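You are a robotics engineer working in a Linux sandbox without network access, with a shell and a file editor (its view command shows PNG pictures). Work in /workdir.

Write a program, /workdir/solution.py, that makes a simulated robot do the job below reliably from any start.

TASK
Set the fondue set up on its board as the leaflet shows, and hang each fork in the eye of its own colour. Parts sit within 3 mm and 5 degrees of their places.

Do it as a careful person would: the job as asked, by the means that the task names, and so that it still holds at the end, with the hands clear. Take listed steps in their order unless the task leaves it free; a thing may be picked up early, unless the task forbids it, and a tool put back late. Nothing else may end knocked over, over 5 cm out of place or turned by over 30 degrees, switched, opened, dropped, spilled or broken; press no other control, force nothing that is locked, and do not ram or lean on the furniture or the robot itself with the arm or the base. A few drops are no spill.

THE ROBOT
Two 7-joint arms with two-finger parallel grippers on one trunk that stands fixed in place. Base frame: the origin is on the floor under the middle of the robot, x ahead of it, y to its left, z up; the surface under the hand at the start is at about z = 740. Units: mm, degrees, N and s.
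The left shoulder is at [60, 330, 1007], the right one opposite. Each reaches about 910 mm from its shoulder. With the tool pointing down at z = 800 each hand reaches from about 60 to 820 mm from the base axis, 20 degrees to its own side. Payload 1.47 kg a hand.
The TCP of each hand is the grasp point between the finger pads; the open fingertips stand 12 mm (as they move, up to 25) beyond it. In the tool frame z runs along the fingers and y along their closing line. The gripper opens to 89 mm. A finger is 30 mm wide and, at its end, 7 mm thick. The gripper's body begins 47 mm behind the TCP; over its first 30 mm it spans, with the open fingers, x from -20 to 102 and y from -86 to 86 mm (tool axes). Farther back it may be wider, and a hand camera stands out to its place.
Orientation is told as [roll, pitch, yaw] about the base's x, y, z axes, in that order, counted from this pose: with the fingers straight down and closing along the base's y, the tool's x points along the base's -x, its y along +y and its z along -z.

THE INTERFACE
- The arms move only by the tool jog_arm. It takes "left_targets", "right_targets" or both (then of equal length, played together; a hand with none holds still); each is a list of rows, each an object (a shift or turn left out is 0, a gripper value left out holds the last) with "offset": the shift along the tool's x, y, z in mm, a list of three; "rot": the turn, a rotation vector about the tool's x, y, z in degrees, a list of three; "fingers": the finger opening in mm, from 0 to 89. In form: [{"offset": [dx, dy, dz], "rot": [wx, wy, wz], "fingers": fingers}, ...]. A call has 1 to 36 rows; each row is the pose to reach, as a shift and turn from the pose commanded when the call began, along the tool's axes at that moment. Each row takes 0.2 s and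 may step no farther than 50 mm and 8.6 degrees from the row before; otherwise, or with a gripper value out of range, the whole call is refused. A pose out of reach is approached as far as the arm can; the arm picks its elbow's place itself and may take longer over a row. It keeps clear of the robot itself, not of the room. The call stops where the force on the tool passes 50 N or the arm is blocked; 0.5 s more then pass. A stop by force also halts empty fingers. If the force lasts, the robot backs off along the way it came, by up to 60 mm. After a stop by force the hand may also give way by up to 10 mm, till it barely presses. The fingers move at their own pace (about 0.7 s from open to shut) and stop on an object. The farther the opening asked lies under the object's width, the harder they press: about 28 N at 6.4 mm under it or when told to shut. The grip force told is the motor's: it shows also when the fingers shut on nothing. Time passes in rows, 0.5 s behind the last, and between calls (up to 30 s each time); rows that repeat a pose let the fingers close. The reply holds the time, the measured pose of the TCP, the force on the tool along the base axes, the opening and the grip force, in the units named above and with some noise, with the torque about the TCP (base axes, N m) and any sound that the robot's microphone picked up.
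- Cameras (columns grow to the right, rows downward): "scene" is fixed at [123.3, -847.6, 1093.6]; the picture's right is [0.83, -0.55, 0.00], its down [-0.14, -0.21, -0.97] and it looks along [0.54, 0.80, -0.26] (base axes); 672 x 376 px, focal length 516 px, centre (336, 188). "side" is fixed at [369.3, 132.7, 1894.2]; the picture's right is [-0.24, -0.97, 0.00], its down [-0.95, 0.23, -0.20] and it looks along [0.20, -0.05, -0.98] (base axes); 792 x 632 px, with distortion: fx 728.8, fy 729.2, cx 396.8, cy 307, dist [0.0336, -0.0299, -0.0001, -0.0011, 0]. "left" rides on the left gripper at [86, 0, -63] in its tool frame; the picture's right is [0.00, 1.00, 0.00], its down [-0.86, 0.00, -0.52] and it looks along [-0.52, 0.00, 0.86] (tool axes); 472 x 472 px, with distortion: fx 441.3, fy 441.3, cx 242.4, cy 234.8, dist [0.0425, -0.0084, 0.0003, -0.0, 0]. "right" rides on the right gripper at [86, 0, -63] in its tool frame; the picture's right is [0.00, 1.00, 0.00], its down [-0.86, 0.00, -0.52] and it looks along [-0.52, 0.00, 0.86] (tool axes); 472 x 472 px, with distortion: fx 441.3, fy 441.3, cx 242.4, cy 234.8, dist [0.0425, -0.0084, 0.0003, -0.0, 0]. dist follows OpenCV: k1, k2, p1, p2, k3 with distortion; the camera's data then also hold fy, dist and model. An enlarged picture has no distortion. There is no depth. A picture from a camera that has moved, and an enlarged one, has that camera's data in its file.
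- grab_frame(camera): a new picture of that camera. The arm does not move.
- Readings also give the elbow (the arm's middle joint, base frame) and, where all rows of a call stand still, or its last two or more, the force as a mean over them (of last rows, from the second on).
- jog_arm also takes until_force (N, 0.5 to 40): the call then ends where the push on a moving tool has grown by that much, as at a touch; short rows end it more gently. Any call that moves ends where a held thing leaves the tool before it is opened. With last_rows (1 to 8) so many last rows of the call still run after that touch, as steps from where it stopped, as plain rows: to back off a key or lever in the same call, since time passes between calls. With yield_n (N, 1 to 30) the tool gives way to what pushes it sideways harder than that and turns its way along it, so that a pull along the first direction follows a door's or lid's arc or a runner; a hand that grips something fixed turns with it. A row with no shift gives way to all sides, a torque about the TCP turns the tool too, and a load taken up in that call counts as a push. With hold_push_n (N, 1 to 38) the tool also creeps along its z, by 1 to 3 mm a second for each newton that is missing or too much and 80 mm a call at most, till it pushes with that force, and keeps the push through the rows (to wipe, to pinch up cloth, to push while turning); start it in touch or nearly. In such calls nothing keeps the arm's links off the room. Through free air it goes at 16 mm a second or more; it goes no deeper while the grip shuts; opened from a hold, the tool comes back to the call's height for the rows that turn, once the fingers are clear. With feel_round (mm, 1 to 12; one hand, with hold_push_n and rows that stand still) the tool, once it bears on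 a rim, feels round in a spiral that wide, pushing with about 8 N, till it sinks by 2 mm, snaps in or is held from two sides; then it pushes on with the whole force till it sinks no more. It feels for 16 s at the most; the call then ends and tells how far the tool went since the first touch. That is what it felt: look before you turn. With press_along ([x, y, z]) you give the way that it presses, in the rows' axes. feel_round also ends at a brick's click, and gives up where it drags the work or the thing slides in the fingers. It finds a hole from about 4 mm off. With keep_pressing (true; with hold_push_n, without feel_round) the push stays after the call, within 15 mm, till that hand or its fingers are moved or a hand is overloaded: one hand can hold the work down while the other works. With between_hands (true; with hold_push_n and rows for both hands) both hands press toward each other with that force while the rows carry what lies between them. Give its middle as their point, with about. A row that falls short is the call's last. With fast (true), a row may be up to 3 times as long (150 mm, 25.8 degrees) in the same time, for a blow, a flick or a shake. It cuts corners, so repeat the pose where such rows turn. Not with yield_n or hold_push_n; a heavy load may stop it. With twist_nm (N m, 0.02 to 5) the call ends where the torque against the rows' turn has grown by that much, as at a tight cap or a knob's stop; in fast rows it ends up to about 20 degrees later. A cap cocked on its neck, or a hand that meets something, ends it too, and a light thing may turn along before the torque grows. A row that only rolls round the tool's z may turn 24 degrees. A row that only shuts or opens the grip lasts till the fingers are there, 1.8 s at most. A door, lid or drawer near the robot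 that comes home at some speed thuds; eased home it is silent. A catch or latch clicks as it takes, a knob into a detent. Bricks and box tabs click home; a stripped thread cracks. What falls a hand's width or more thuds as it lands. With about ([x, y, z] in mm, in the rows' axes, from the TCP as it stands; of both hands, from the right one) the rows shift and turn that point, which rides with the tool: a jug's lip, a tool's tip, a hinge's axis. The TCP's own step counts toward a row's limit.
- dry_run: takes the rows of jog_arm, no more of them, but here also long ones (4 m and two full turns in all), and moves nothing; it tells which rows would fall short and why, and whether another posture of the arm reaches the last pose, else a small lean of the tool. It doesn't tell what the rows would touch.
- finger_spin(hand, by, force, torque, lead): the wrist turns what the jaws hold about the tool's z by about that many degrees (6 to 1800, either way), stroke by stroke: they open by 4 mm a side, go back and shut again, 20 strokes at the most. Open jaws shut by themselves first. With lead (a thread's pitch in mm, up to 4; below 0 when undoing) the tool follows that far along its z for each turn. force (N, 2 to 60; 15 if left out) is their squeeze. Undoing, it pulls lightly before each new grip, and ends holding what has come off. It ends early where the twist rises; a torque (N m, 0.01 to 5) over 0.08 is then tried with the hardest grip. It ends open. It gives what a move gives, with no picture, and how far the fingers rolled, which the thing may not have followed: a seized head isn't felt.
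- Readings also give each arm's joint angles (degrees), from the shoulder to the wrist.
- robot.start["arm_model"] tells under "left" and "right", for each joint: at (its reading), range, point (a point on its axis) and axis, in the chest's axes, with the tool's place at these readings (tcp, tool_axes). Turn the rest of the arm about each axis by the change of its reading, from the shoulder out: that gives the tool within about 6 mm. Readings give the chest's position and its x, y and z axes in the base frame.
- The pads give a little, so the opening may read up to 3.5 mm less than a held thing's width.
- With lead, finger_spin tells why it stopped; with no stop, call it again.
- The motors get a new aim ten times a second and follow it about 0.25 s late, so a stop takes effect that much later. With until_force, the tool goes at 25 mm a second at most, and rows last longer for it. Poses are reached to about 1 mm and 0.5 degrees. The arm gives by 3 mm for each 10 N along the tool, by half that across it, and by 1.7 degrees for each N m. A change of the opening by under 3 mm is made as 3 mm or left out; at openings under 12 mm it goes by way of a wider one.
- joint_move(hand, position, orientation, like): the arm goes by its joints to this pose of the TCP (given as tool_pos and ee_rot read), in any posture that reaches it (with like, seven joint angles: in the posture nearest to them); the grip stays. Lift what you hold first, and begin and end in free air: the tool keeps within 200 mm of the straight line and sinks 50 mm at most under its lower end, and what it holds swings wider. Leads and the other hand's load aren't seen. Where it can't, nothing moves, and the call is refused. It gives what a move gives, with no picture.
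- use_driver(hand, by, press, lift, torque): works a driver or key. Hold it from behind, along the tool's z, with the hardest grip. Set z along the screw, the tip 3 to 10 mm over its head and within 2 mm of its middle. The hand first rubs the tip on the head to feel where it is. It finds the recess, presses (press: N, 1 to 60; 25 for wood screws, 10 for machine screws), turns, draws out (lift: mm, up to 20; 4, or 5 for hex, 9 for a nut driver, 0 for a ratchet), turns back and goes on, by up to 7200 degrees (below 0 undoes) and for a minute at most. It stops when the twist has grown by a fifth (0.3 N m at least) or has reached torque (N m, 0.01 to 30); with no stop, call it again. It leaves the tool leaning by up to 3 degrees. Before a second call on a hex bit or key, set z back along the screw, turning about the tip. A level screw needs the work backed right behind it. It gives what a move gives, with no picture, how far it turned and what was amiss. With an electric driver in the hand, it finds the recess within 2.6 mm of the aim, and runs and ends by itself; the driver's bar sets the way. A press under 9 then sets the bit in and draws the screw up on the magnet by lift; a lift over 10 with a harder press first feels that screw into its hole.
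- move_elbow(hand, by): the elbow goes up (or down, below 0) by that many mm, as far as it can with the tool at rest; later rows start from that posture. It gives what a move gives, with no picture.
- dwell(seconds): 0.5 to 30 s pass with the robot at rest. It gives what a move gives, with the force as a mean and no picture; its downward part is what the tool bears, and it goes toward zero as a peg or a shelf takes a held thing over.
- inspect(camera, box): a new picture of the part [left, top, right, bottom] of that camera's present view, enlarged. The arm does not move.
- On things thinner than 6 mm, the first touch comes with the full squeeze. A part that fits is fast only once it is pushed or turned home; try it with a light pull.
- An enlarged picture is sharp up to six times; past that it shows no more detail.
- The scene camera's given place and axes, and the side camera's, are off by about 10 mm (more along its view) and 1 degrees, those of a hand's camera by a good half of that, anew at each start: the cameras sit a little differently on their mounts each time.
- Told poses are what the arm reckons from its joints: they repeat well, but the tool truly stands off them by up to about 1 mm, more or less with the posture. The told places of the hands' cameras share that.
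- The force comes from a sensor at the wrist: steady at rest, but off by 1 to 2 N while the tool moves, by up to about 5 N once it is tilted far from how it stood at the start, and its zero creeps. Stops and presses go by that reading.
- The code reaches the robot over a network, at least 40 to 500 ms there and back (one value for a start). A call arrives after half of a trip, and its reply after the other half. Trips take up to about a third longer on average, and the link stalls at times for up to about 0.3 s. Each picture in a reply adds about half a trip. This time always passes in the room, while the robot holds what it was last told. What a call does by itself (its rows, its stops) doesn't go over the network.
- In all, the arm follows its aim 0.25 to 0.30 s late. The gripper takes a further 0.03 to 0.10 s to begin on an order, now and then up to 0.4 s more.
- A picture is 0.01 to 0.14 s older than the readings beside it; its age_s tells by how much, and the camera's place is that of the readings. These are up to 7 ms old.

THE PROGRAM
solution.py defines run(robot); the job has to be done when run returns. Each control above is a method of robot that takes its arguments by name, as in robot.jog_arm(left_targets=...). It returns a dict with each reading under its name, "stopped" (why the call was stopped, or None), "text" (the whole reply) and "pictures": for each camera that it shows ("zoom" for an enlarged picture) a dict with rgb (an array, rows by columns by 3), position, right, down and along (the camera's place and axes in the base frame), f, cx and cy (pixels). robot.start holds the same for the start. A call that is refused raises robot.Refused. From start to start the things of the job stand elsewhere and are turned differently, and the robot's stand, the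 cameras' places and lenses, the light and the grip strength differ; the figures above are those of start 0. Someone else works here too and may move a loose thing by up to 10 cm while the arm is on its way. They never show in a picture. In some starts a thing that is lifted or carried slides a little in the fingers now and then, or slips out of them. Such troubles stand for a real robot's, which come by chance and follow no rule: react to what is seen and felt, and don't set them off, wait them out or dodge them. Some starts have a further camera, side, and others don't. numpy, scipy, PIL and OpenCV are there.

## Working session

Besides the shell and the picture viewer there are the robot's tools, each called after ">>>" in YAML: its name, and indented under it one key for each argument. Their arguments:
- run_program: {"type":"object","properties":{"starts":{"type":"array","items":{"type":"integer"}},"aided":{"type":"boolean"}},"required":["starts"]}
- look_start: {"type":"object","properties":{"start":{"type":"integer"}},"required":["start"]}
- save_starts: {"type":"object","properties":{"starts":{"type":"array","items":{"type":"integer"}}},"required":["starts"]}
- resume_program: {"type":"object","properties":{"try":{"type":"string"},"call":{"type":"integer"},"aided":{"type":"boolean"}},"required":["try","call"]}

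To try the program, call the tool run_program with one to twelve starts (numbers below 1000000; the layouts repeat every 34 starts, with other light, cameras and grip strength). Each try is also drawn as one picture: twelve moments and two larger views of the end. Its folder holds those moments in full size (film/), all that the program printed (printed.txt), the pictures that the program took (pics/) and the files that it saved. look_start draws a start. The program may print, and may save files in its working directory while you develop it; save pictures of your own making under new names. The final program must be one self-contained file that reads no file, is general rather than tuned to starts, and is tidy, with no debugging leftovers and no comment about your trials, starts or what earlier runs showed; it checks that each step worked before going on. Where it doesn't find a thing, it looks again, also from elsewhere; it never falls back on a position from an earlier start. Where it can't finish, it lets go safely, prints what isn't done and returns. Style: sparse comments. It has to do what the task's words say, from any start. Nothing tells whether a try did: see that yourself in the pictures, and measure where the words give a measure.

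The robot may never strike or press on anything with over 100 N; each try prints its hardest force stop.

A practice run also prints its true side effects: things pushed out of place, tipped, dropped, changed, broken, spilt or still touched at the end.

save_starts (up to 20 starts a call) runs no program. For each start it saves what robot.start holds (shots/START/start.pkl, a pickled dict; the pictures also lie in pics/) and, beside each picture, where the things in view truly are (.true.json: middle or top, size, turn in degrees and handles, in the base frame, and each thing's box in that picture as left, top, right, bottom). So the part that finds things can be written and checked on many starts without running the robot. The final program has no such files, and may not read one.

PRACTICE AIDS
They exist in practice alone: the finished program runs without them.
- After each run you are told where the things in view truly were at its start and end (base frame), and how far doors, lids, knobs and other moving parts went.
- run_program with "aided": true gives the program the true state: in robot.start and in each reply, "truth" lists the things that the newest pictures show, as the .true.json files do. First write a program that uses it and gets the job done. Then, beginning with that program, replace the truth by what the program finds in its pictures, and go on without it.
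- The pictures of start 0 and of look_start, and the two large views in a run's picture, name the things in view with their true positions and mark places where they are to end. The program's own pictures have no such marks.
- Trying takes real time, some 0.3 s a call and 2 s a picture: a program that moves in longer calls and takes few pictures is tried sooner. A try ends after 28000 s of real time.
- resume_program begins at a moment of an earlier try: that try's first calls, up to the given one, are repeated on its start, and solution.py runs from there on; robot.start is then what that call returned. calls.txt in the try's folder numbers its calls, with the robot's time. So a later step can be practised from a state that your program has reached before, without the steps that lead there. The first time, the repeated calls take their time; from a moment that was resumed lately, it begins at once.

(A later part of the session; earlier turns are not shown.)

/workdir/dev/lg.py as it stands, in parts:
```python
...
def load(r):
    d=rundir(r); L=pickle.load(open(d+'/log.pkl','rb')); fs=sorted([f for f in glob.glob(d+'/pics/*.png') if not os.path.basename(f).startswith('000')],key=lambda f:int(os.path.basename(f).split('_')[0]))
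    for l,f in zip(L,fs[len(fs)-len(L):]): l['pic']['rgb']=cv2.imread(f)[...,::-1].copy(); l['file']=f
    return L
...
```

```bash
cd /workdir; cat runs/014_start50/calls.txt | head -40; ls -la runs/014_start50 runs/014_start50/pics | head -70; dmesg 2>/dev/null | tail -5; free -m; ls -la --time-style=full-iso runs/014_start*/out.txt
```

```text
1 3.7 s joint_move
2 7.1 s joint_move
3 8.5 s jog_arm
4 8.8 s grab_frame
5 10.7 s joint_move
6 12.2 s jog_arm
7 12.4 s grab_frame
8 15.6 s joint_move
9 17.0 s jog_arm
10 17.3 s grab_frame
11 19.1 s joint_move
12 20.6 s jog_arm
13 20.9 s grab_frame
14 24.0 s joint_move
15 25.6 s joint_move
16 27.0 s jog_arm
17 27.3 s grab_frame
18 29.1 s joint_move
19 30.6 s jog_arm
20 30.8 s grab_frame
21 33.9 s joint_move
22 35.4 s jog_arm
23 35.6 s grab_frame
24 37.4 s joint_move
25 38.8 s jog_arm
26 39.1 s grab_frame
27 46.1 s joint_move
28 47.5 s jog_arm
29 47.8 s grab_frame
30 51.5 s joint_move
31 53.0 s jog_arm
32 53.3 s grab_frame
33 57.2 s joint_move
34 58.6 s jog_arm
35 58.9 s grab_frame
runs/014_start50:
total 1440
drwxr-xr-x  4 agent agent    4096 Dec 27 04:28 .
drwxr-xr-x 27 agent agent    4096 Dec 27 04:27 ..
-rw-r--r--  1 agent agent     689 Jan  1  1970 calls.txt
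drwxr-xr-x  2 agent agent    4096 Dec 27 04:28 film
-rw-r--r--  1 agent agent 1360013 Jan  1  1970 film.png
-rw-r--r--  1 agent agent      90 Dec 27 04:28 out.txt
drwxr-xr-x  2 agent agent    4096 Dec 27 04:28 pics
-rw-r--r--  1 agent agent       0 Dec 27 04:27 printed.txt
-rw-r--r--  1 agent agent   82932 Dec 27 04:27 solution.py

runs/014_start50/pics:
total 4952
drwxr-xr-x 2 agent agent   4096 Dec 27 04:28 .
drwxr-xr-x 4 agent agent   4096 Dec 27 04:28 ..
-rw-r--r-- 1 agent agent    268 Jan  1  1970 000_left.json
-rw-r--r-- 1 agent agent 305200 Jan  1  1970 000_left.png
-rw-r--r-- 1 agent agent    269 Jan  1  1970 000_right.json
-rw-r--r-- 1 agent agent 290798 Jan  1  1970 000_right.png
-rw-r--r-- 1 agent agent    194 Jan  1  1970 000_scene.json
-rw-r--r-- 1 agent agent 387917 Jan  1  1970 000_scene.png
-rw-r--r-- 1 agent agent    275 Jan  1  1970 000_side.json
-rw-r--r-- 1 agent agent 723451 Jan  1  1970 000_side.png
-rw-r--r-- 1 agent agent    273 Jan  1  1970 005_left.json
-rw-r--r-- 1 agent agent 284318 Jan  1  1970 005_left.png
-rw-r--r-- 1 agent agent    270 Jan  1  1970 009_left.json
-rw-r--r-- 1 agent agent 291853 Jan  1  1970 009_left.png
-rw-r--r-- 1 agent agent    270 Jan  1  1970 012_left.json
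-rw-r--r-- 1 agent agent 318597 Jan  1  1970 012_left.png
-rw-r--r-- 1 agent agent    272 Jan  1  1970 016_left.json
-rw-r--r-- 1 agent agent 300777 Jan  1  1970 016_left.png
-rw-r--r-- 1 agent agent    274 Jan  1  1970 021_right.json
-rw-r--r-- 1 agent agent 275663 Jan  1  1970 021_right.png
-rw-r--r-- 1 agent agent    273 Jan  1  1970 025_right.json
-rw-r--r-- 1 agent agent 257799 Jan  1  1970 025_right.png
-rw-r--r-- 1 agent agent    274 Jan  1  1970 029_right.json
-rw-r--r-- 1 agent agent 296449 Jan  1  1970 029_right.png
-rw-r--r-- 1 agent agent    274 Jan  1  1970 032_right.json
-rw-r--r-- 1 agent agent 288315 Jan  1  1970 032_right.png
-rw-r--r-- 1 agent agent    276 Jan  1  1970 036_right.json
-rw-r--r-- 1 agent agent 319908 Jan  1  1970 036_right.png
-rw-r--r-- 1 agent agent    276 Jan  1  1970 040_right.json
-rw-r--r-- 1 agent agent 303196 Jan  1  1970 040_right.png
-rw-r--r-- 1 agent agent    275 Jan  1  1970 044_right.json
-rw-r--r-- 1 agent agent 324785 Jan  1  1970 044_right.png
               total        used        free      shared  buff/cache   available
Mem:            3984         330        3602          13         275        3654
Swap:              0           0           0
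-rw-r--r-- 1 agent agent 10066 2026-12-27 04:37:01.495585272 +0000 runs/014_start44/out.txt
-rw-r--r-- 1 agent agent 16838 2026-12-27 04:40:48.555596126 +0000 runs/014_start45/out.txt
-rw-r--r-- 1 agent agent 10952 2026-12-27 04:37:53.867587775 +0000 runs/014_start46/out.txt
-rw-r--r-- 1 agent agent 11301 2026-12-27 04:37:19.179586117 +0000 runs/014_start47/out.txt
-rw-r--r-- 1 agent agent 10951 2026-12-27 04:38:16.015588834 +0000 runs/014_start48/out.txt
-rw-r--r-- 1 agent agent 10207 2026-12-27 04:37:36.851586962 +0000 runs/014_start49/out.txt
-rw-r--r-- 1 agent agent    90 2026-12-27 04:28:09.259559827 +0000 runs/014_start50/out.txt
-rw-r--r-- 1 agent agent 11645 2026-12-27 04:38:31.479589573 +0000 runs/014_start51/out.txt
```

```bash
cd /workdir; cat runs/014_start46/out.txt | cut -c1-220 | tail -110
```

```text
[142 262s] leg 1 right tilt 36 margin 26
[147 270s]   confirm 0.82/0.95 err[-0.9  0.6  0. ]
[149 271s]   confirm 0.85/0.89 err[-0.9  0.7  0. ]
[152 278s]   picked gap 12.2 force 27.8
[155 285s]   sight 0.56/1.00 0.56/1.00 0.83/1.00 held moved [ 0.5  0.1  0.8 -0.2 -0.2 -0. ]  board [-0.9 -1.7] -0.0 err[ 0.1 -0.7  0. ]
[157 288s]   sight 0.63/1.00 0.65/1.00 0.55/1.00 held moved [-0.  -0.2  0.1 -0.2  0.  -0. ]  board [-0.9 -1.8] -0.0 err[ 0.1 -0.8  0. ]
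[159 295s]   lower 0.8 [-0.6  0.1  0.7]
[162 298s]   verify leg 1 True 0.74/1.00 0.78/1.00 0.77/1.00 [-0.2  0.6  0. ] err[ 1.1  1.4 -0. ]
[162 298s] leg 2 right tilt 24 margin 30
[167 306s]   confirm 0.95/0.57 err[-0.3  0.4  0. ]
[169 308s]   confirm 0.90/0.75 err[-0.2  0.4  0. ]
[172 314s]   picked gap 12.2 force 27.4
[175 322s]   sight 0.67/1.00 0.68/1.00 0.69/1.00 held moved [-0.3  0.3  0.2 -0.4 -0.1 -0. ]  board [-0.6 -1.4] -0.2 err[-0.1 -0.5  0. ]
[177 324s]   sight 0.59/1.00 0.59/1.00 0.61/1.00 held moved [ 0.1 -0.1  0.  -0.1 -0.1 -0. ]  board [-0.7 -1.3] -0.2 err[-0.1 -0.4  0. ]
[179 331s]   lower 0.1 [-0.2 -0.3  0.8]
[182 334s]   verify leg 2 True 0.69/1.00 0.59/1.00 0.59/1.00 [0.1 0.  0. ] err[ 0.3  1.5 -0. ]
[182 334s] leg 3 right tilt 12 margin 30
[187 340s]   confirm 0.84/0.97 err[0.  0.6 0. ]
[189 342s]   confirm 0.84/0.96 err[-0.1  0.3  0. ]
[192 348s]   picked gap 12.2 force 27.8
[195 356s]   sight 0.70/1.00 0.69/1.00 0.73/1.00 held moved [-0.4  0.3  0.2 -0.1 -0.2 -0. ]  board [-0.6 -0.6] -0.1 err[ 0.2  0.3 -0. ]
[197 358s]   sight 0.58/1.00 0.57/1.00 0.64/1.00 held moved [ 0.2 -0.   0.  -0.  -0.1 -0. ]  board [-0.7 -0.7] -0.1 err[ 0.1  0.2 -0. ]
[199 365s]   lower 0.0 [-0.2  0.1  0.5]
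[202 368s]   verify leg 3 True 0.69/1.00 0.76/1.00 0.76/1.00 [-0.2 -0.1  0. ] err[ 0.6  0.4 -0. ]
[202 368s] stove ring left tilt 0 margin 24
[208 380s]   confirm 0.66/0.88 err[-0.1  0.6  0. ]
[210 382s]   confirm 0.57/0.90 err[-0.1  0.9  0. ]
[213 388s]   picked gap 14.1 force 28.0
[216 394s]   sight 0.60/1.00 0.60/1.00 0.69/1.00 held moved [ 0.5 -0.2  1.3 -0.4 -0.9  0.6]  board [ 0.4 -0.1] -0.1 err[1.1 0.9 0. ]
[218 397s]   sight 0.54/1.00 0.54/1.00 0.60/1.00 held moved [ 0.   0.  -0.1  0.1  0.1  0. ]  board [0.2 0.2] -0.1 err[0.9 1.1 0. ]
[220 403s]   lower 0.6 [-0.3  0.3 -1.3]
[223 406s]   verify stove ring True 0.74/1.00 0.67/0.87 0.67/0.87 [0.2 0.4 0. ] err[ 0.6  0.7 -0. ]
[223 406s] pot left tilt 10 margin 30
[227 412s]   confirm 0.89/0.84 err[-0.   1.2 -0. ]
[229 414s]   confirm 0.88/0.73 err[-0.6  0.8  0. ]
[232 420s]   picked gap 7.6 force 28.2
[235 431s]   sight 0.71/1.00 0.71/1.00 0.61/1.00 held moved [-1.6  1.9  1.   1.3 -0.2 -0.1]  board [-0.5 -0. ] -0.1 err[0.4 0.9 0. ]
[237 434s]   sight 0.73/1.00 0.73/1.00 0.65/1.00 held moved [-0.3 -0.1  0.  -0.1  0.2  0. ]  board [-0.1  0.2] -0.1 err[0.7 1.2 0. ]
[239 440s]   lower 0.1 [-0.3 -0.2 -1.6]
[242 444s]   verify pot True 0.81/1.00 0.88/0.99 0.89/0.99 [-0.1  0.8  0. ] err[1.4 1.  1. ]
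[242 444s] splash guard left tilt 10 margin 30
[246 452s]   confirm 0.79/0.87 err[0.9 1.9 0. ]
[248 454s]   confirm 0.74/0.91 err[0.6 1.4 0. ]
[251 460s]   picked gap 78.7 force 27.7
[254 466s]   sight 0.67/1.00 0.67/1.00 0.78/1.00 held moved [-0.7 -0.   0.4 -0.   0.3  0. ]  board [-0.2 -0.2] 0.7 err[2.8 0.8 0. ]
[256 469s]   sight 0.66/1.00 0.66/1.00 0.67/1.00 held moved [ 0.   0.1  0.  -0.1  0.  -0. ]  board [-0.1 -0.3] 0.7 err[2.9 0.7 0. ]
[258 475s]   lower 0.0 [-0.1  0.5  0.6]
[261 478s]   verify splash guard True 0.85/1.00 0.75/1.00 0.75/1.00 [ 0.5  1.2 -0. ] err[0.7 1.4 1. ]
[261 478s] green fork right tilt 30 margin 21
[267 488s]   confirm 0.59/0.95 err[1.9 0.9 0. ]
[269 490s]   confirm 0.49/0.99 err[1.6 0.6 0. ]
[272 497s]   picked gap 12.9 force 28.1
[276 503s]   sight 0.47/1.00 0.47/1.00 0.65/1.00 held moved [ 0.2 -0.4  0.7 -0.3  0.1  0.1]  board [-1.5 -2. ] -0.1 err[-0.4 -1.  -0. ]
[279 507s]   sight 0.44/1.00 0.32/1.00 0.70/1.00 held moved [ 0.   0.   0.1 -0.   0.   0.1]  board [-1.6 -1.6] -0.2 err[-0.6 -0.6  0. ]
[284 524s]   lower 2.2 [-1.3 -1.3  1.7]
[287 527s]   verify green fork True 0.69/1.00 0.58/1.00 0.59/1.00 [-0.7 -0.1  0. ] err[  2.1   1.8 -57. ]
[287 527s] yellow fork right tilt 30 margin 21
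[291 534s]   confirm 0.69/0.94 err[-0.4 -0.2  0. ]
[293 536s]   confirm 0.69/1.00 err[-0.8 -0.2  0. ]
[296 542s]   picked gap 12.9 force 28.0
[300 549s]   sight 0.72/1.00 0.72/1.00 0.67/1.00 held moved [ 0.2 -0.3 -0.3  0.   0.1  0. ]  board [-1.6 -1.9] -0.1 err[-0.5 -0.9 -0. ]
[303 552s]   sight 0.66/1.00 0.66/1.00 0.72/1.00 held moved [ 0.1  0.   0.   0.   0.  -0. ]  board [-2.  -1.8] -0.1 err[-0.9 -0.8 -0. ]
[307 567s]   lower 0.1 [-1.1 -1.5  0.8]
[310 570s]   verify yellow fork True 0.64/1.00 0.62/1.00 0.62/1.00 [ 0.3 -0.1  0. ] err[ 1.2  0.8 58. ]
[310 570s] blue fork right tilt 38 margin 20
[315 580s]   confirm 0.67/1.00 err[-1.4 -0.2  0. ]
[317 582s]   confirm 0.64/1.00 err[-1.4 -0.2  0. ]
[320 588s]   picked gap 12.9 force 27.8
[332 602s]   sight 0.63/1.00 0.64/1.00 0.72/1.00 held moved [ 0.  -0.1 -0.6  0.3  0.   0. ]  board [-1.3 -1.3] 0.1 err[-0.2 -0.4 -0. ]
[335 605s]   sight 0.63/1.00 0.40/1.00 0.83/1.00 held moved [ 0.  -0.   0.1 -0.   0.   0. ]  board [-1.4 -1.5] 0.1 err[-0.3 -0.5 -0. ]
[339 620s]   lower 0.0 [-1.  -1.1  0.8]
[342 623s]   verify blue fork True 0.70/1.00 0.61/1.00 0.60/1.00 [-0.4 -0.5 -0. ] err[ 0.4  1.4 58. ]
[342 623s] red fork right tilt 22 margin 25
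[347 632s]   confirm 0.65/1.00 err[-0.6  0.   0. ]
[349 634s]   confirm 0.67/0.98 err[-0.3  0.   0. ]
[352 640s]   picked gap 12.9 force 28.1
[356 649s]   sight 0.72/1.00 0.72/1.00 0.65/1.00 held moved [ 0.4 -0.3 -0.3  0.4  0.1  0. ]  board [-1.8 -1.8] -0.0 err[-0.8 -0.8 -0. ]
[359 652s]   sight 0.74/1.00 0.74/1.00 0.60/1.00 held moved [-0.   0.  -0.1  0.1 -0.  -0.1]  board [-1.9 -1.7] -0.0 err[-0.8 -0.8 -0. ]
[363 667s]   lower -0.2 [-0.9 -1.3  1.1]
[366 670s]   verify red fork True 0.59/1.00 0.58/1.00 0.58/1.00 [ 0.4 -0.3  0. ] err[ 0.9  0.6 58. ]
[366 670s] white fork right tilt 30 margin 19
[370 677s]   confirm 0.64/1.00 err[-1.1 -0.2  0. ]
[372 679s]   confirm 0.66/1.00 err[-1.2 -0.1  0. ]
[375 685s]   picked gap 12.9 force 28.1
[379 692s]   sight 0.60/1.00 0.60/1.00 0.66/1.00 held moved [ 0.3 -0.3 -0.7  0.3  0.   0.1]  board [-1.5 -1.9] -0.0 err[-0.5 -1.   0. ]
[380 694s]    [stopped] stopped in row 4 (right hand): the held thing left the tool; the commanded  moved [174. 137. 312.] gap 0.0
[380 694s]    [sound] ['heard: thud']
[380 694s]   SETBACK sight white_fork in deliver: slip 
[388 708s]   found white fork [538.6  -3.6 746.5] err[ 2.7 -0.6  0.5] 
[388 708s]   SETBACK find white_fork in transfer: no hand can take it 
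[392 713s]   found white fork [538.9  -3.8 746.5] err[ 3.  -0.8  0.5] 
[392 713s]   SETBACK find white_fork in transfer: no hand can take it 
[396 719s]   found white fork [539.7  -2.7 746.5] err[3.8 0.3 0.5] 
[396 719s]   SETBACK find white_fork in transfer: no hand can take it 
[400 725s]   found white fork [ 383.9 -113.5  761. ] err[-152.  -110.5   15. ] 
[400 725s] white fork right tilt 30 margin 30
[406 736s]   SETBACK look white_fork in confirm: it is not where it was 0.20/0.48
[414 747s]   found white fork [ 507.5 -114.1  746.5] err[ -28.4 -111.1    0.5] 
[414 747s] white fork right tilt 30 margin 30
[418 754s]   SETBACK look white_fork in confirm: it is not where it was 0.44/0.33
[423 762s]   found white fork [537.5  -4.4 746.5] err[ 1.6 -1.4  0.5] 
[423 762s]   SETBACK find white_fork in transfer: no hand can take it 
[424 765s] purple fork right tilt 30 margin 12
[428 772s]   confirm 0.66/0.98 
[430 774s]   confirm 0.68/1.00 
[433 780s]   picked gap 12.9 force 27.6
[439 788s]   sight 0.70/1.00 0.70/1.00 0.66/1.00 held moved [ 0.3 -0.3 -0.7  0.1  0.1  0. ]  board [-1.6 -1.4] 0.0 err[-0.5 -0.4  0. ]
[442 792s]   sight 0.71/1.00 0.71/1.00 0.61/1.00 held moved [ 0.2 -0.   0.5  0.1  0.  -0. ]  board [-1.7 -1.5] -0.0 err[-0.6 -0.5  0. ]
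[446 806s]   lower -0.0 [-0.7 -1.4  0.4]
[449 810s]   verify purple fork True 0.62/1.00 0.64/1.00 0.62/1.00 [0.1 0.4 0. ] 
```

View /workdir/runs/014_start46/film.png

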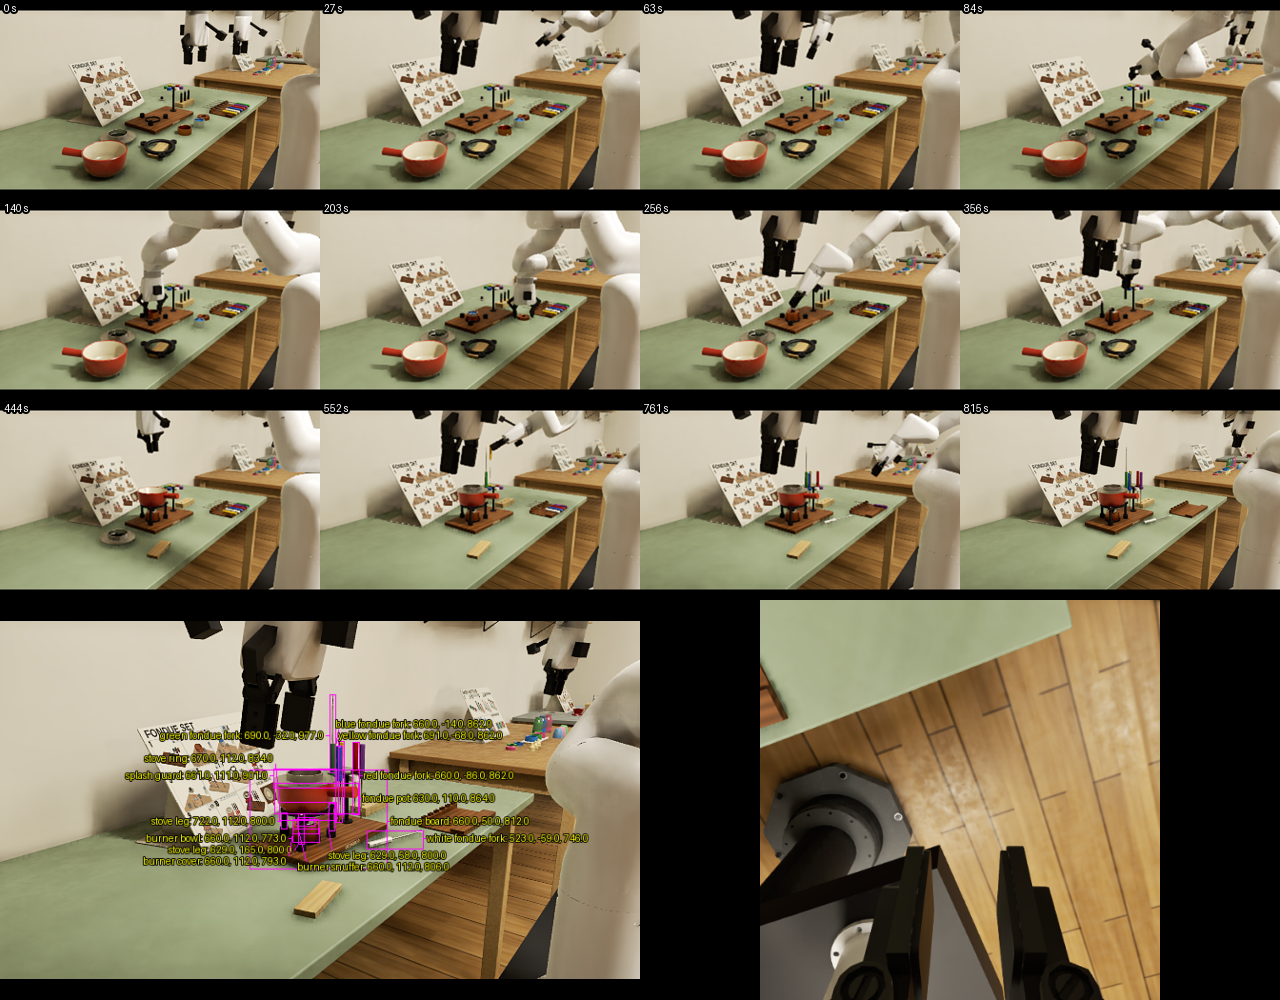

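```bash
cd /workdir; python dev/lg.py runs/014_start46 ":green_fork" 4 1; python - <<'E'
import pickle
L=pickle.load(open('/workdir/runs/014_start46/log.pkl','rb'))
for i,l in enumerate(L):
    if 'fork' in l['tag']:
        print(i,l['tag'],[(t['name'][:3],[round(c) for c in t['centre']],t['foot_top_z'],t['yaw']) for t in l['truth'] or [] if 'green' in t['name']])
E
```

```text
117
69 look green_fork [('gre', [477, -364, 761], [754.0, 767.0], -92.0)]
70 look green_fork [('gre', [477, -364, 761], [754.0, 767.0], -92.0)]
71 sight green_fork [('gre', [602, -108, 1131], [1038.0, 1223.0], -49.0)]
72 sight green_fork [('gre', [602, -108, 1131], [1038.0, 1223.0], -49.0)]
73 hover green_fork [('gre', [692, -32, 1100], [1008.0, 1193.0], -49.0)]
74 hover green_fork [('gre', [692, -32, 1101], [1008.0, 1193.0], -49.0)]
75 after green_fork [('gre', [690, -32, 977], [885.0, 1070.0], -49.0)]
76 look yellow_fork [('gre', [690, -32, 977], [885.0, 1070.0], -49.0)]
77 look yellow_fork [('gre', [690, -32, 977], [885.0, 1070.0], -49.0)]
78 sight yellow_fork [('gre', [690, -32, 977], [885.0, 1070.0], -49.0)]
79 sight yellow_fork [('gre', [690, -32, 977], [885.0, 1070.0], -49.0)]
80 hover yellow_fork [('gre', [690, -32, 977], [885.0, 1070.0], -49.0)]
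81 hover yellow_fork [('gre', [690, -32, 977], [885.0, 1070.0], -49.0)]
82 after yellow_fork [('gre', [690, -32, 977], [885.0, 1070.0], -49.0)]
83 look blue_fork [('gre', [690, -32, 977], [885.0, 1070.0], -49.0)]
84 look blue_fork [('gre', [690, -32, 977], [885.0, 1070.0], -49.0)]
85 sight blue_fork [('gre', [690, -32, 977], [885.0, 1070.0], -49.0)]
86 sight blue_fork [('gre', [690, -32, 977], [885.0, 1070.0], -49.0)]
87 hover blue_fork [('gre', [690, -32, 977], [885.0, 1070.0], -49.0)]
88 hover blue_fork [('gre', [690, -32, 977], [885.0, 1070.0], -49.0)]
89 after blue_fork [('gre', [690, -32, 977], [885.0, 1070.0], -49.0)]
90 look red_fork [('gre', [690, -32, 977], [885.0, 1070.0], -49.0)]
91 look red_fork [('gre', [690, -32, 977], [885.0, 1070.0], -49.0)]
92 sight red_fork [('gre', [690, -32, 977], [885.0, 1070.0], -49.0)]
93 sight red_fork [('gre', [690, -32, 977], [885.0, 1070.0], -49.0)]
94 hover red_fork [('gre', [690, -32, 977], [885.0, 1070.0], -49.0)]
95 hover red_fork [('gre', [690, -32, 977], [885.0, 1070.0], -49.0)]
96 after red_fork [('gre', [690, -32, 977], [885.0, 1070.0], -49.0)]
97 look white_fork [('gre', [690, -32, 977], [885.0, 1070.0], -49.0)]
98 look white_fork [('gre', [690, -32, 977], [885.0, 1070.0], -49.0)]
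99 sight white_fork [('gre', [690, -32, 977], [885.0, 1070.0], -49.0)]
100 sight white_fork [('gre', [690, -32, 977], [885.0, 1070.0], -49.0)]
101 find white_fork [('gre', [690, -32, 977], [885.0, 1070.0], -49.0)]
102 find white_fork [('gre', [690, -32, 977], [885.0, 1070.0], -49.0)]
103 find white_fork [('gre', [690, -32, 977], [885.0, 1070.0], -49.0)]
104 find white_fork [('gre', [690, -32, 977], [885.0, 1070.0], -49.0)]
105 look white_fork [('gre', [690, -32, 977], [885.0, 1070.0], -49.0)]
106 find white_fork [('gre', [690, -32, 977], [885.0, 1070.0], -49.0)]
107 find white_fork [('gre', [690, -32, 977], [885.0, 1070.0], -49.0)]
108 look white_fork [('gre', [690, -32, 977], [885.0, 1070.0], -49.0)]
109 find white_fork [('gre', [690, -32, 977], [885.0, 1070.0], -49.0)]
110 look purple_fork [('gre', [690, -32, 977], [885.0, 1070.0], -49.0)]
111 look purple_fork [('gre', [690, -32, 977], [885.0, 1070.0], -49.0)]
112 sight purple_fork [('gre', [690, -32, 977], [885.0, 1070.0], -49.0)]
113 sight purple_fork [('gre', [690, -32, 977], [885.0, 1070.0], -49.0)]
114 hover purple_fork [('gre', [690, -32, 977], [885.0, 1070.0], -49.0)]
115 hover purple_fork [('gre', [690, -32, 977], [885.0, 1070.0], -49.0)]
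116 after purple_fork [('gre', [690, -32, 977], [885.0, 1070.0], -49.0)]
```

View /workdir/dev/m.png

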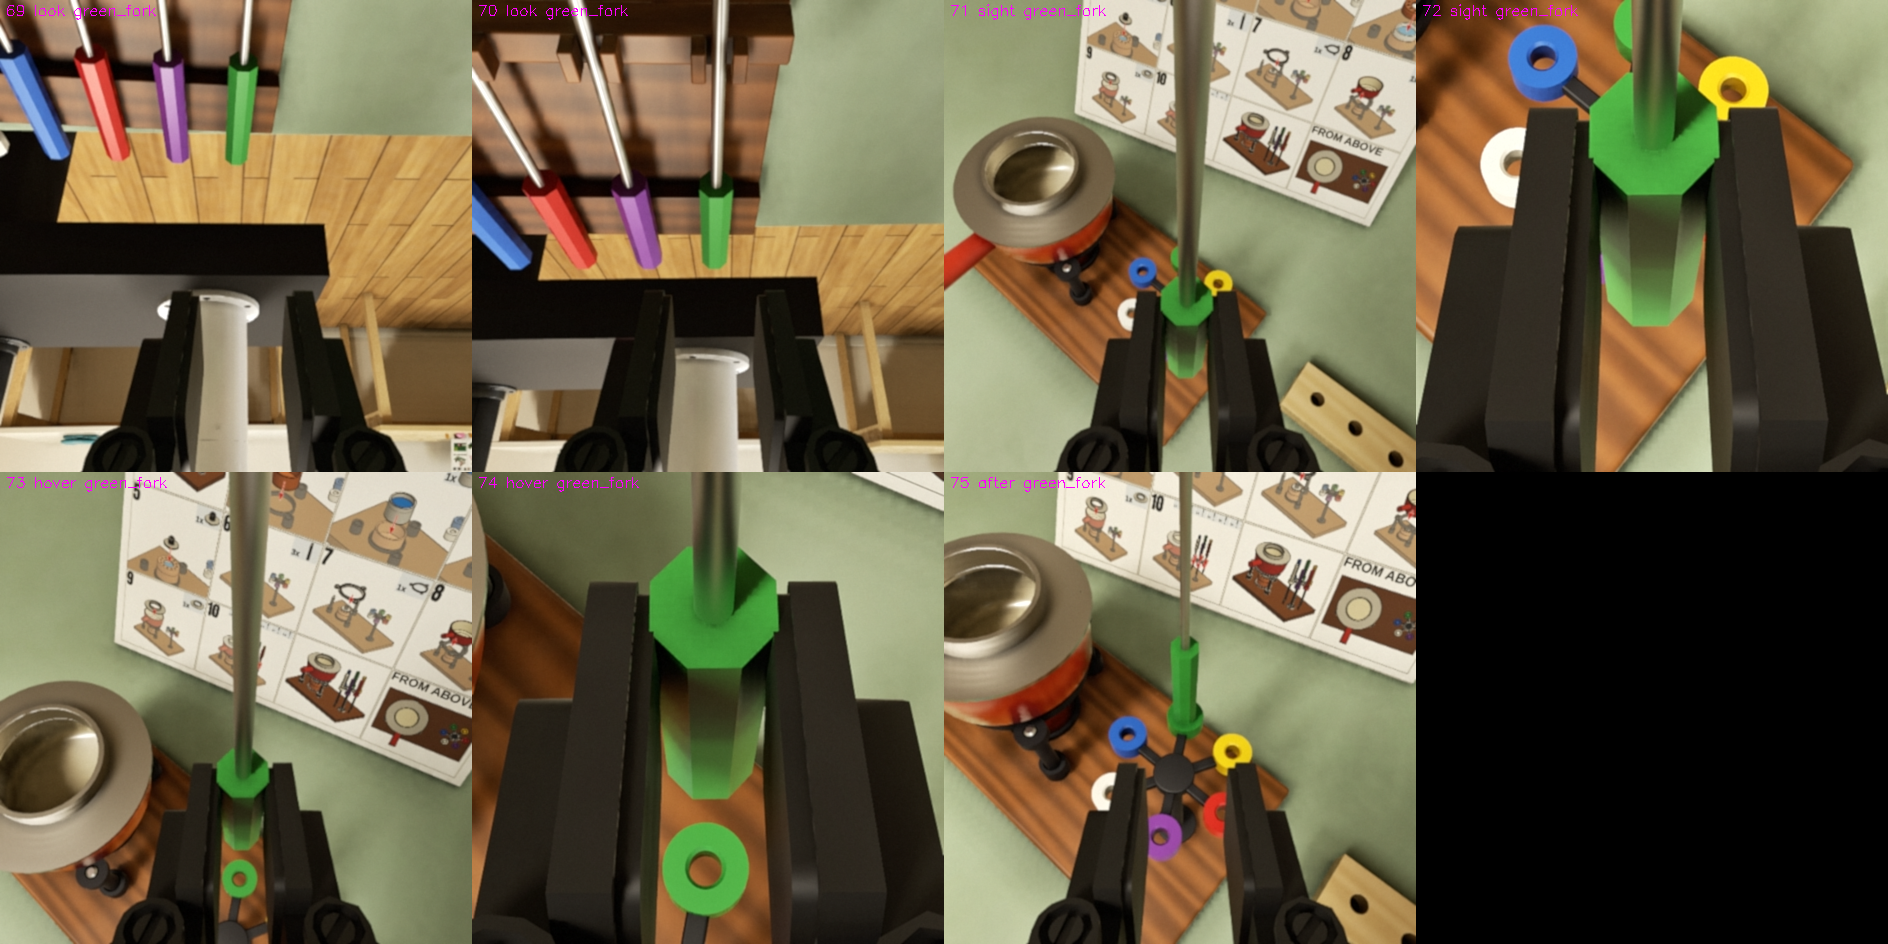

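```bash
cd /workdir; cat runs/014_start45/out.txt | cut -c1-200 | sed -n '1,200p' | grep -v confirm | sed -n '18,140p'
```

```text
[104 188s]   picked gap 55.9 force 27.1
[107 194s]   sight 0.83/1.00 0.83/1.00 0.73/1.00 held moved [ 0.2 -0.   1.1 -0.2 -0.1  0. ]  board [-0.1  0.2] -0.1 err[-0.7  0.4  0. ]
[109 196s]   sight 0.78/1.00 0.78/1.00 0.51/1.00 held moved [ 0.1 -0.1  0.1 -0.1 -0.1  0. ]  board [-0.4  0.4] -0.1 err[-0.9  0.5  0. ]
[111 202s]   lower 1.3 [-0.2  0.2  0.8]
[114 205s]   verify burner cover True 0.70/1.00 0.92/0.85 0.92/0.85 [ 0.5 -0.4  0. ] err[-0.4 -0.4  0. ]
[114 205s] snuffer right tilt 0 margin 30
[125 224s]   picked gap 16.1 force 28.1
[128 234s]   sight 0.65/1.00 0.66/1.00 0.75/1.00 held moved [ 0.4  0.   0.2 -0.  -0.   0. ]  board [0.2 0.3] -0.0 err[-0.   0.4  0. ]
[130 236s]   sight 0.65/1.00 0.66/1.00 0.60/1.00 held moved [ 0. -0.  0. -0. -0.  0.]  board [-0.   0.4] -0.0 err[-0.3  0.5  0. ]
[132 242s]   lower 0.1 [ 0.4 -0.7  1.3]
[135 245s]   verify snuffer True 0.68/1.00 0.77/0.55 0.77/0.55 [-1.7 -1.3  0. ] err[-0.4 -0.2  0. ]
[135 245s] leg 1 right tilt 12 margin 30
[145 259s]   picked gap 12.0 force 28.6
[148 266s]   sight 0.67/1.00 0.73/1.00 0.73/1.00 held moved [ 0.2  0.1  0.1  0.  -0.1 -0. ]  board [0.2 0.7] -0.1 err[-0.3  0.9  0. ]
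[150 269s]   sight 0.49/1.00 0.47/1.00 0.56/1.00 held moved [ 0.  0.  0.  0. -0. -0.]  board [0.1 0.5] -0.1 err[-0.4  0.8  0. ]
[152 276s]   lower 0.2 [ 0.4 -0.5  0.8]
[155 279s]   verify leg 1 True 0.65/1.00 0.77/1.00 0.77/1.00 [-0.1  0.1  0. ] err[ 0.  -0.4  0. ]
[155 279s] leg 2 right tilt 12 margin 30
[165 293s]   picked gap 11.5 force 28.1
[168 301s]   sight 0.63/1.00 0.79/1.00 0.63/1.00 held moved [ 2.8 -0.2  6.6 -0.2 -9.2 -0. ] SLID board [-0.1  0.4] -0.1 err[-0.5  0.5  0. ]
[170 303s]   sight 0.63/1.00 0.64/1.00 0.49/1.00 held moved [-0.7  0.   0.7 -0.  -0.1 -0. ]  board [-0.   0.3] -0.1 err[-0.5  0.4  0. ]
[172 307s]   lower hover leg_2 HIGH 23.9 [ 0.5 -0.4  0.9]
[175 309s]   sight 0.66/1.00 0.56/1.00 0.51/1.00 held moved [-0.3  0.  -0.1 -0.  -0.1 -0. ]  board [-0.   0.3] -0.1 err[-0.5  0.4  0. ]
[177 313s]   lower hover leg_2 HIGH 23.8 [ 1.  -0.2  0.5]
[180 315s]   sight 0.65/1.00 0.53/1.00 0.49/1.00 held moved [ 0.2  0.  -0.1 -0.  -0.1 -0. ]  board [-0.2  0.3] -0.1 err[-0.8  0.4  0. ]
[182 319s]   lower hover leg_2 HIGH 23.2 [1.7 0.3 0.8]
[185 322s]   sight 0.61/1.00 0.54/1.00 0.50/1.00 held moved [ 0.1  0.  -0.  -0.  -0.1 -0. ]  board [-0.1  0.2] -0.1 err[-0.7  0.3  0. ]
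[187 325s]   lower hover leg_2 HIGH 24.0 [ 0.4 -0.3  0.8]
[188 326s]   SETBACK hover leg_2 in deliver: it does not go in 
[195 345s]   set down leg 2 [ 707.8 -374.7  745. ]
[200 351s]   found leg 2 [ 707.5 -375.1  745. ] err[-0.5 -0.1  0. ] 
[200 351s] leg 2 right tilt 12 margin 30
[209 365s]   picked gap 11.5 force 27.8
[212 373s]   sight 0.68/1.00 0.68/1.00 0.64/1.00 held moved [ 0.1  0.3  0.4 -0.  -0.1  0. ]  board [0.1 0.5] 0.0 err[-0.   0.6  0. ]
[214 375s]   sight 0.55/1.00 0.54/1.00 0.50/1.00 held moved [ 0.1 -0.   0.  -0.  -0.   0. ]  board [0.  0.1] -0.0 err[-0.2  0.2  0. ]
[216 382s]   lower 0.5 [ 0.  -0.4  0.9]
[219 385s]   verify leg 2 True 0.59/1.00 0.77/1.00 0.77/1.00 [-0.1  0.4  0. ] err[0.1 0.2 0. ]
[219 385s] leg 3 right tilt 12 margin 30
[229 400s]   picked gap 11.5 force 27.7
[230 402s]    [stopped] stopped in row 5 (right hand): the held thing left the tool; the commanded  moved [ 0. -0. 93.] gap 0.0
[230 402s]   SETBACK look leg_3 in transfer: slip 
[236 410s]   found leg 3 [ 722.4 -295.9  745. ] err[-0.6  0.1  0. ] 
[236 410s] leg 3 right tilt 12 margin 30
[245 422s]   picked gap 11.5 force 28.3
[248 429s]   sight 0.64/1.00 0.92/1.00 0.70/1.00 held moved [  2.4   0.1   4.8  -0.2 -11.9   0. ] SLID board [0.1 0.1] -0.1 err[-0.3  0.1  0. ]
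[250 432s]   sight 0.69/1.00 0.62/1.00 0.53/1.00 held moved [-0.3 -0.   0.4 -0.  -0.   0. ]  board [0.1 0.5] -0.1 err[-0.4  0.5  0. ]
[252 436s]   lower hover leg_3 HIGH 21.7 [ 0.2 -0.4  1. ]
[255 438s]   sight 0.70/1.00 0.63/1.00 0.51/1.00 held moved [-0.2 -0.  -0.  -0.  -0.1  0. ]  board [0.  0.4] -0.1 err[-0.4  0.4  0. ]
[257 442s]   lower hover leg_3 HIGH 20.5 [ 1.6 -0.9  0.9]
[260 445s]   sight 0.68/1.00 0.65/1.00 0.52/1.00 held moved [ 0.1 -0.  -0.  -0.  -0.1  0. ]  board [0.2 0.6] -0.1 err[-0.2  0.7  0. ]
[262 449s]   lower hover leg_3 HIGH 21.7 [ 0.4 -0.3  1. ]
[265 451s]   sight 0.70/1.00 0.62/1.00 0.52/1.00 held moved [ 0.1 -0.  -0.  -0.  -0.  -0. ]  board [0.3 0.6] -0.1 err[-0.1  0.6  0. ]
[267 455s]   lower hover leg_3 HIGH 21.6 [ 0.4 -0.3  0.9]
[268 456s]   SETBACK hover leg_3 in deliver: it does not go in 
[274 473s]   set down leg 3 [ 722.9 -295.7  745. ]
[279 480s]   found leg 3 [ 722.5 -295.7  745. ] err[-0.5  0.3  0. ] 
[279 480s] leg 3 right tilt 12 margin 30
[288 493s]   picked gap 11.5 force 27.9
[291 500s]   sight 0.63/1.00 0.84/1.00 0.72/1.00 held moved [  2.6   0.1   5.4   0.1 -10.1  -0. ] SLID board [0.1 0.4] -0.1 err[-0.2  0.5  0. ]
[293 503s]   sight 0.68/1.00 0.60/1.00 0.52/1.00 held moved [ 0.1 -0.   1.1 -0.  -0.1  0. ]  board [0.1 0.4] -0.1 err[-0.2  0.5  0. ]
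[295 506s]   lower hover leg_3 HIGH 22.8 [-0.1 -0.3  1.1]
[298 509s]   sight 0.67/1.00 0.62/1.00 0.52/1.00 held moved [ 0. -0. -0. -0. -0.  0.]  board [-0.   0.4] -0.1 err[-0.3  0.5  0. ]
[300 513s]   lower hover leg_3 HIGH 22.5 [ 0.4 -0.1  0.6]
[303 515s]   sight 0.69/1.00 0.65/1.00 0.53/1.00 held moved [ 0. -0. -0. -0.  0.  0.]  board [0.2 0.5] -0.1 err[-0.1  0.6  0. ]
[305 519s]   lower hover leg_3 HIGH 22.8 [ 0.2 -0.2  0.8]
[308 521s]   sight 0.69/1.00 0.63/1.00 0.52/1.00 held moved [-0. -0.  0. -0.  0.  0.]  board [0.3 0.5] -0.1 err[0.  0.6 0. ]
[310 525s]   lower hover leg_3 HIGH 23.0 [ 0.7 -0.2  0.6]
[311 526s]   SETBACK hover leg_3 in deliver: it does not go in 
[317 543s]   set down leg 3 [ 722.8 -295.7  745. ]
[322 550s]   found leg 3 [ 722.9 -295.5  745. ] err[-0.1  0.5  0. ] 
[322 550s] leg 3 right tilt 12 margin 30
[331 563s]   picked gap 11.5 force 28.1
[334 570s]   sight 0.62/1.00 0.84/1.00 0.71/1.00 held moved [  2.6  -0.1   4.8  -0.  -10.3  -0. ] SLID board [0.2 0.4] -0.1 err[-0.2  0.5  0. ]
[336 572s]   sight 0.69/1.00 0.61/1.00 0.53/1.00 held moved [ 0.1 -0.   1.2 -0.  -0.  -0. ]  board [0.3 0.5] -0.1 err[-0.1  0.6  0. ]
[338 576s]   lower hover leg_3 HIGH 22.4 [ 0.7 -0.5  0.9]
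[341 579s]   sight 0.67/1.00 0.60/1.00 0.52/1.00 held moved [ 0.1  0.  -0.  -0.  -0.  -0. ]  board [0.3 0.4] -0.1 err[-0.1  0.5  0. ]
[343 582s]   lower hover leg_3 HIGH 22.9 [0.4 0.1 0.9]
[346 585s]   sight 0.69/1.00 0.61/1.00 0.55/1.00 held moved [-0.3 -0.  -0.  -0.  -0.1 -0. ]  board [0.2 0.5] -0.1 err[-0.1  0.6  0. ]
[348 588s]   lower hover leg_3 HIGH 22.1 [ 1.6 -0.2  0.7]
[351 591s]   sight 0.69/1.00 0.63/1.00 0.52/1.00 held moved [ 0.1  0.  -0.  -0.  -0.1 -0. ]  board [0.2 0.4] -0.1 err[-0.1  0.5  0. ]
[353 595s]   lower hover leg_3 HIGH 21.1 [ 2.1 -0.5  0.6]
[354 596s]   SETBACK hover leg_3 in deliver: it does not go in 
[360 613s]   set down leg 3 [ 723.  -295.2  745. ]
[365 619s]   found leg 3 [ 722.6 -295.3  745. ] err[-0.4 -0.3  0. ] 
[365 619s] leg 3 right tilt 12 margin 30
[374 632s]   picked gap 11.5 force 28.7
[377 639s]   sight 0.63/1.00 0.68/1.00 0.71/1.00 held moved [ 0.2  0.2  0.1  0.3 -0.2 -0. ]  board [-0.   0.4] -0.1 err[-0.4  0.5  0. ]
[379 642s]   sight 0.55/1.00 0.53/1.00 0.57/1.00 held moved [ 0.1  0.   0.1  0.1 -0.1  0. ]  board [0.1 0.4] -0.1 err[-0.3  0.5  0. ]
[381 649s]   lower 0.3 [ 0.  -0.2  1.1]
[384 652s]   verify leg 3 True 0.63/1.00 0.76/1.00 0.76/1.00 [-0.3 -0.3  0. ] err[-1.1  0.   0. ]
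[384 652s] stove ring left tilt 0 margin 22
[395 671s]   picked gap 13.9 force 28.2
[398 678s]   sight 0.60/1.00 0.61/1.00 0.57/1.00 held moved [ 0.5  0.2  1.6 -0.  -0.7  0.1]  board [-0.3  0.9] -0.1 err[-0.8  1.  -0. ]
[400 680s]   sight 0.58/1.00 0.58/1.00 0.46/1.00 held moved [0.  0.1 0.  0.1 0.  0.1]  board [0.  0.5] -0.1 err[-0.5  0.6 -0. ]
[402 686s]   lower 1.5 [ 0.3 -0.6 -0.8]
[405 690s]   verify stove ring True 0.72/1.00 0.63/0.91 0.65/0.90 [-0.6  0.1  0. ] err[-0.2 -0.1  0. ]
[405 690s] pot left tilt 18 margin 30
[414 706s]   picked gap 7.9 force 28.5
[417 715s]   sight 0.64/1.00 0.69/1.00 0.58/1.00 held moved [ 3.3  3.3  4.3  2.6  0.6 -1.3] SLID board [0.1 0.1] 0.0 err[-0.1  0.2 -0. ]
[419 718s]   sight 0.74/1.00 0.74/1.00 0.54/1.00 held moved [-0.1 -0.2 -0.2 -0.2  0.5  0.1]  board [-0.2 -0.2] -0.0 err[-0.4 -0.1 -0. ]
[421 724s]   lower 1.0 [ 0.6 -0.6 -1.3]
[424 727s]   verify pot False 0.86/1.00 0.90/0.00 0.92/0.00 False 
[424 727s]   SETBACK after pot in transfer: it is not in its place 
[429 734s]   verify pot True 0.89/1.00 0.83/1.00 0.90/1.00 [-0.8  1.2  0. ] err[0.1 0.5 0. ]
[429 734s]   found pot sits  
[429 734s] splash guard left tilt 10 margin 30
[438 748s]   picked gap 78.5 force 28.0
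[441 754s]   sight 0.65/1.00 0.65/1.00 0.75/1.00 held moved [-0.3  0.4  1.5 -0.   0.3 -0. ]  board [ 0.1 -0.5] 0.5 err[ 1.3 -0.3  0. ]
[443 757s]   sight 0.61/1.00 0.62/1.00 0.76/1.00 held moved [ 0.   0.1 -0.1 -0.1  0.2  0. ]  board [ 0.2 -0.4] 0.5 err[ 1.5 -0.3  0. ]
[445 762s]   lower 1.0 [-0.1 -0.2  0.7]
[448 766s]   verify splash guard True 0.86/1.00 0.77/1.00 0.77/1.00 [0.8 0.8 0. ] err[-0.2  0.3  1. ]
[448 766s] green fork right tilt 30 margin 14
[460 785s]   picked gap 12.7 force 28.3
[469 796s]   sight 0.72/1.00 0.72/1.00 0.66/1.00 held moved [-0.4 -0.1 -1.2 -0.2 -0.1 -0.2]  board [0.1 0.2] -0.1 err[-0.1  0.3  0. ]
[472 799s]   sight 0.72/1.00 0.72/1.00 0.86/1.00 held moved [-0.  -0.  -0.  -0.   0.  -0.1]  board [0. 1.] -0.1 err[-0.2  1.2  0. ]
[476 814s]   lower -0.7 [-0.8 -0.5  1.8]
[479 817s]   verify green fork True 0.65/1.00 0.62/1.00 0.63/1.00 [-0.1 -0.5 -0. ] err[-1.2 -0.1 58. ]
[479 817s] yellow fork right tilt 30 margin 25
[488 832s]   picked gap 12.7 force 28.0
[492 839s]   sight 0.68/1.00 0.68/1.00 0.64/1.00 held moved [-0.1  0.  -0.7 -0.2 -0.  -0.2]  board [0.3 0.7] -0.2 err[0.1 1.  0. ]
[495 842s]   sight 0.67/1.00 0.68/1.00 0.80/1.00 held moved [-0.  -0.1 -2.8 -0.3  0.   0.2]  board [0.1 1.1] -0.2 err[-0.   1.3  0. ]
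[499 857s]   lower -0.9 [-0.9 -0.7  2.3]
[502 860s]   verify yellow fork True 0.57/1.00 0.64/1.00 0.65/1.00 [-0.6  0.   0. ] err[-0.9 -0.6 58. ]
```

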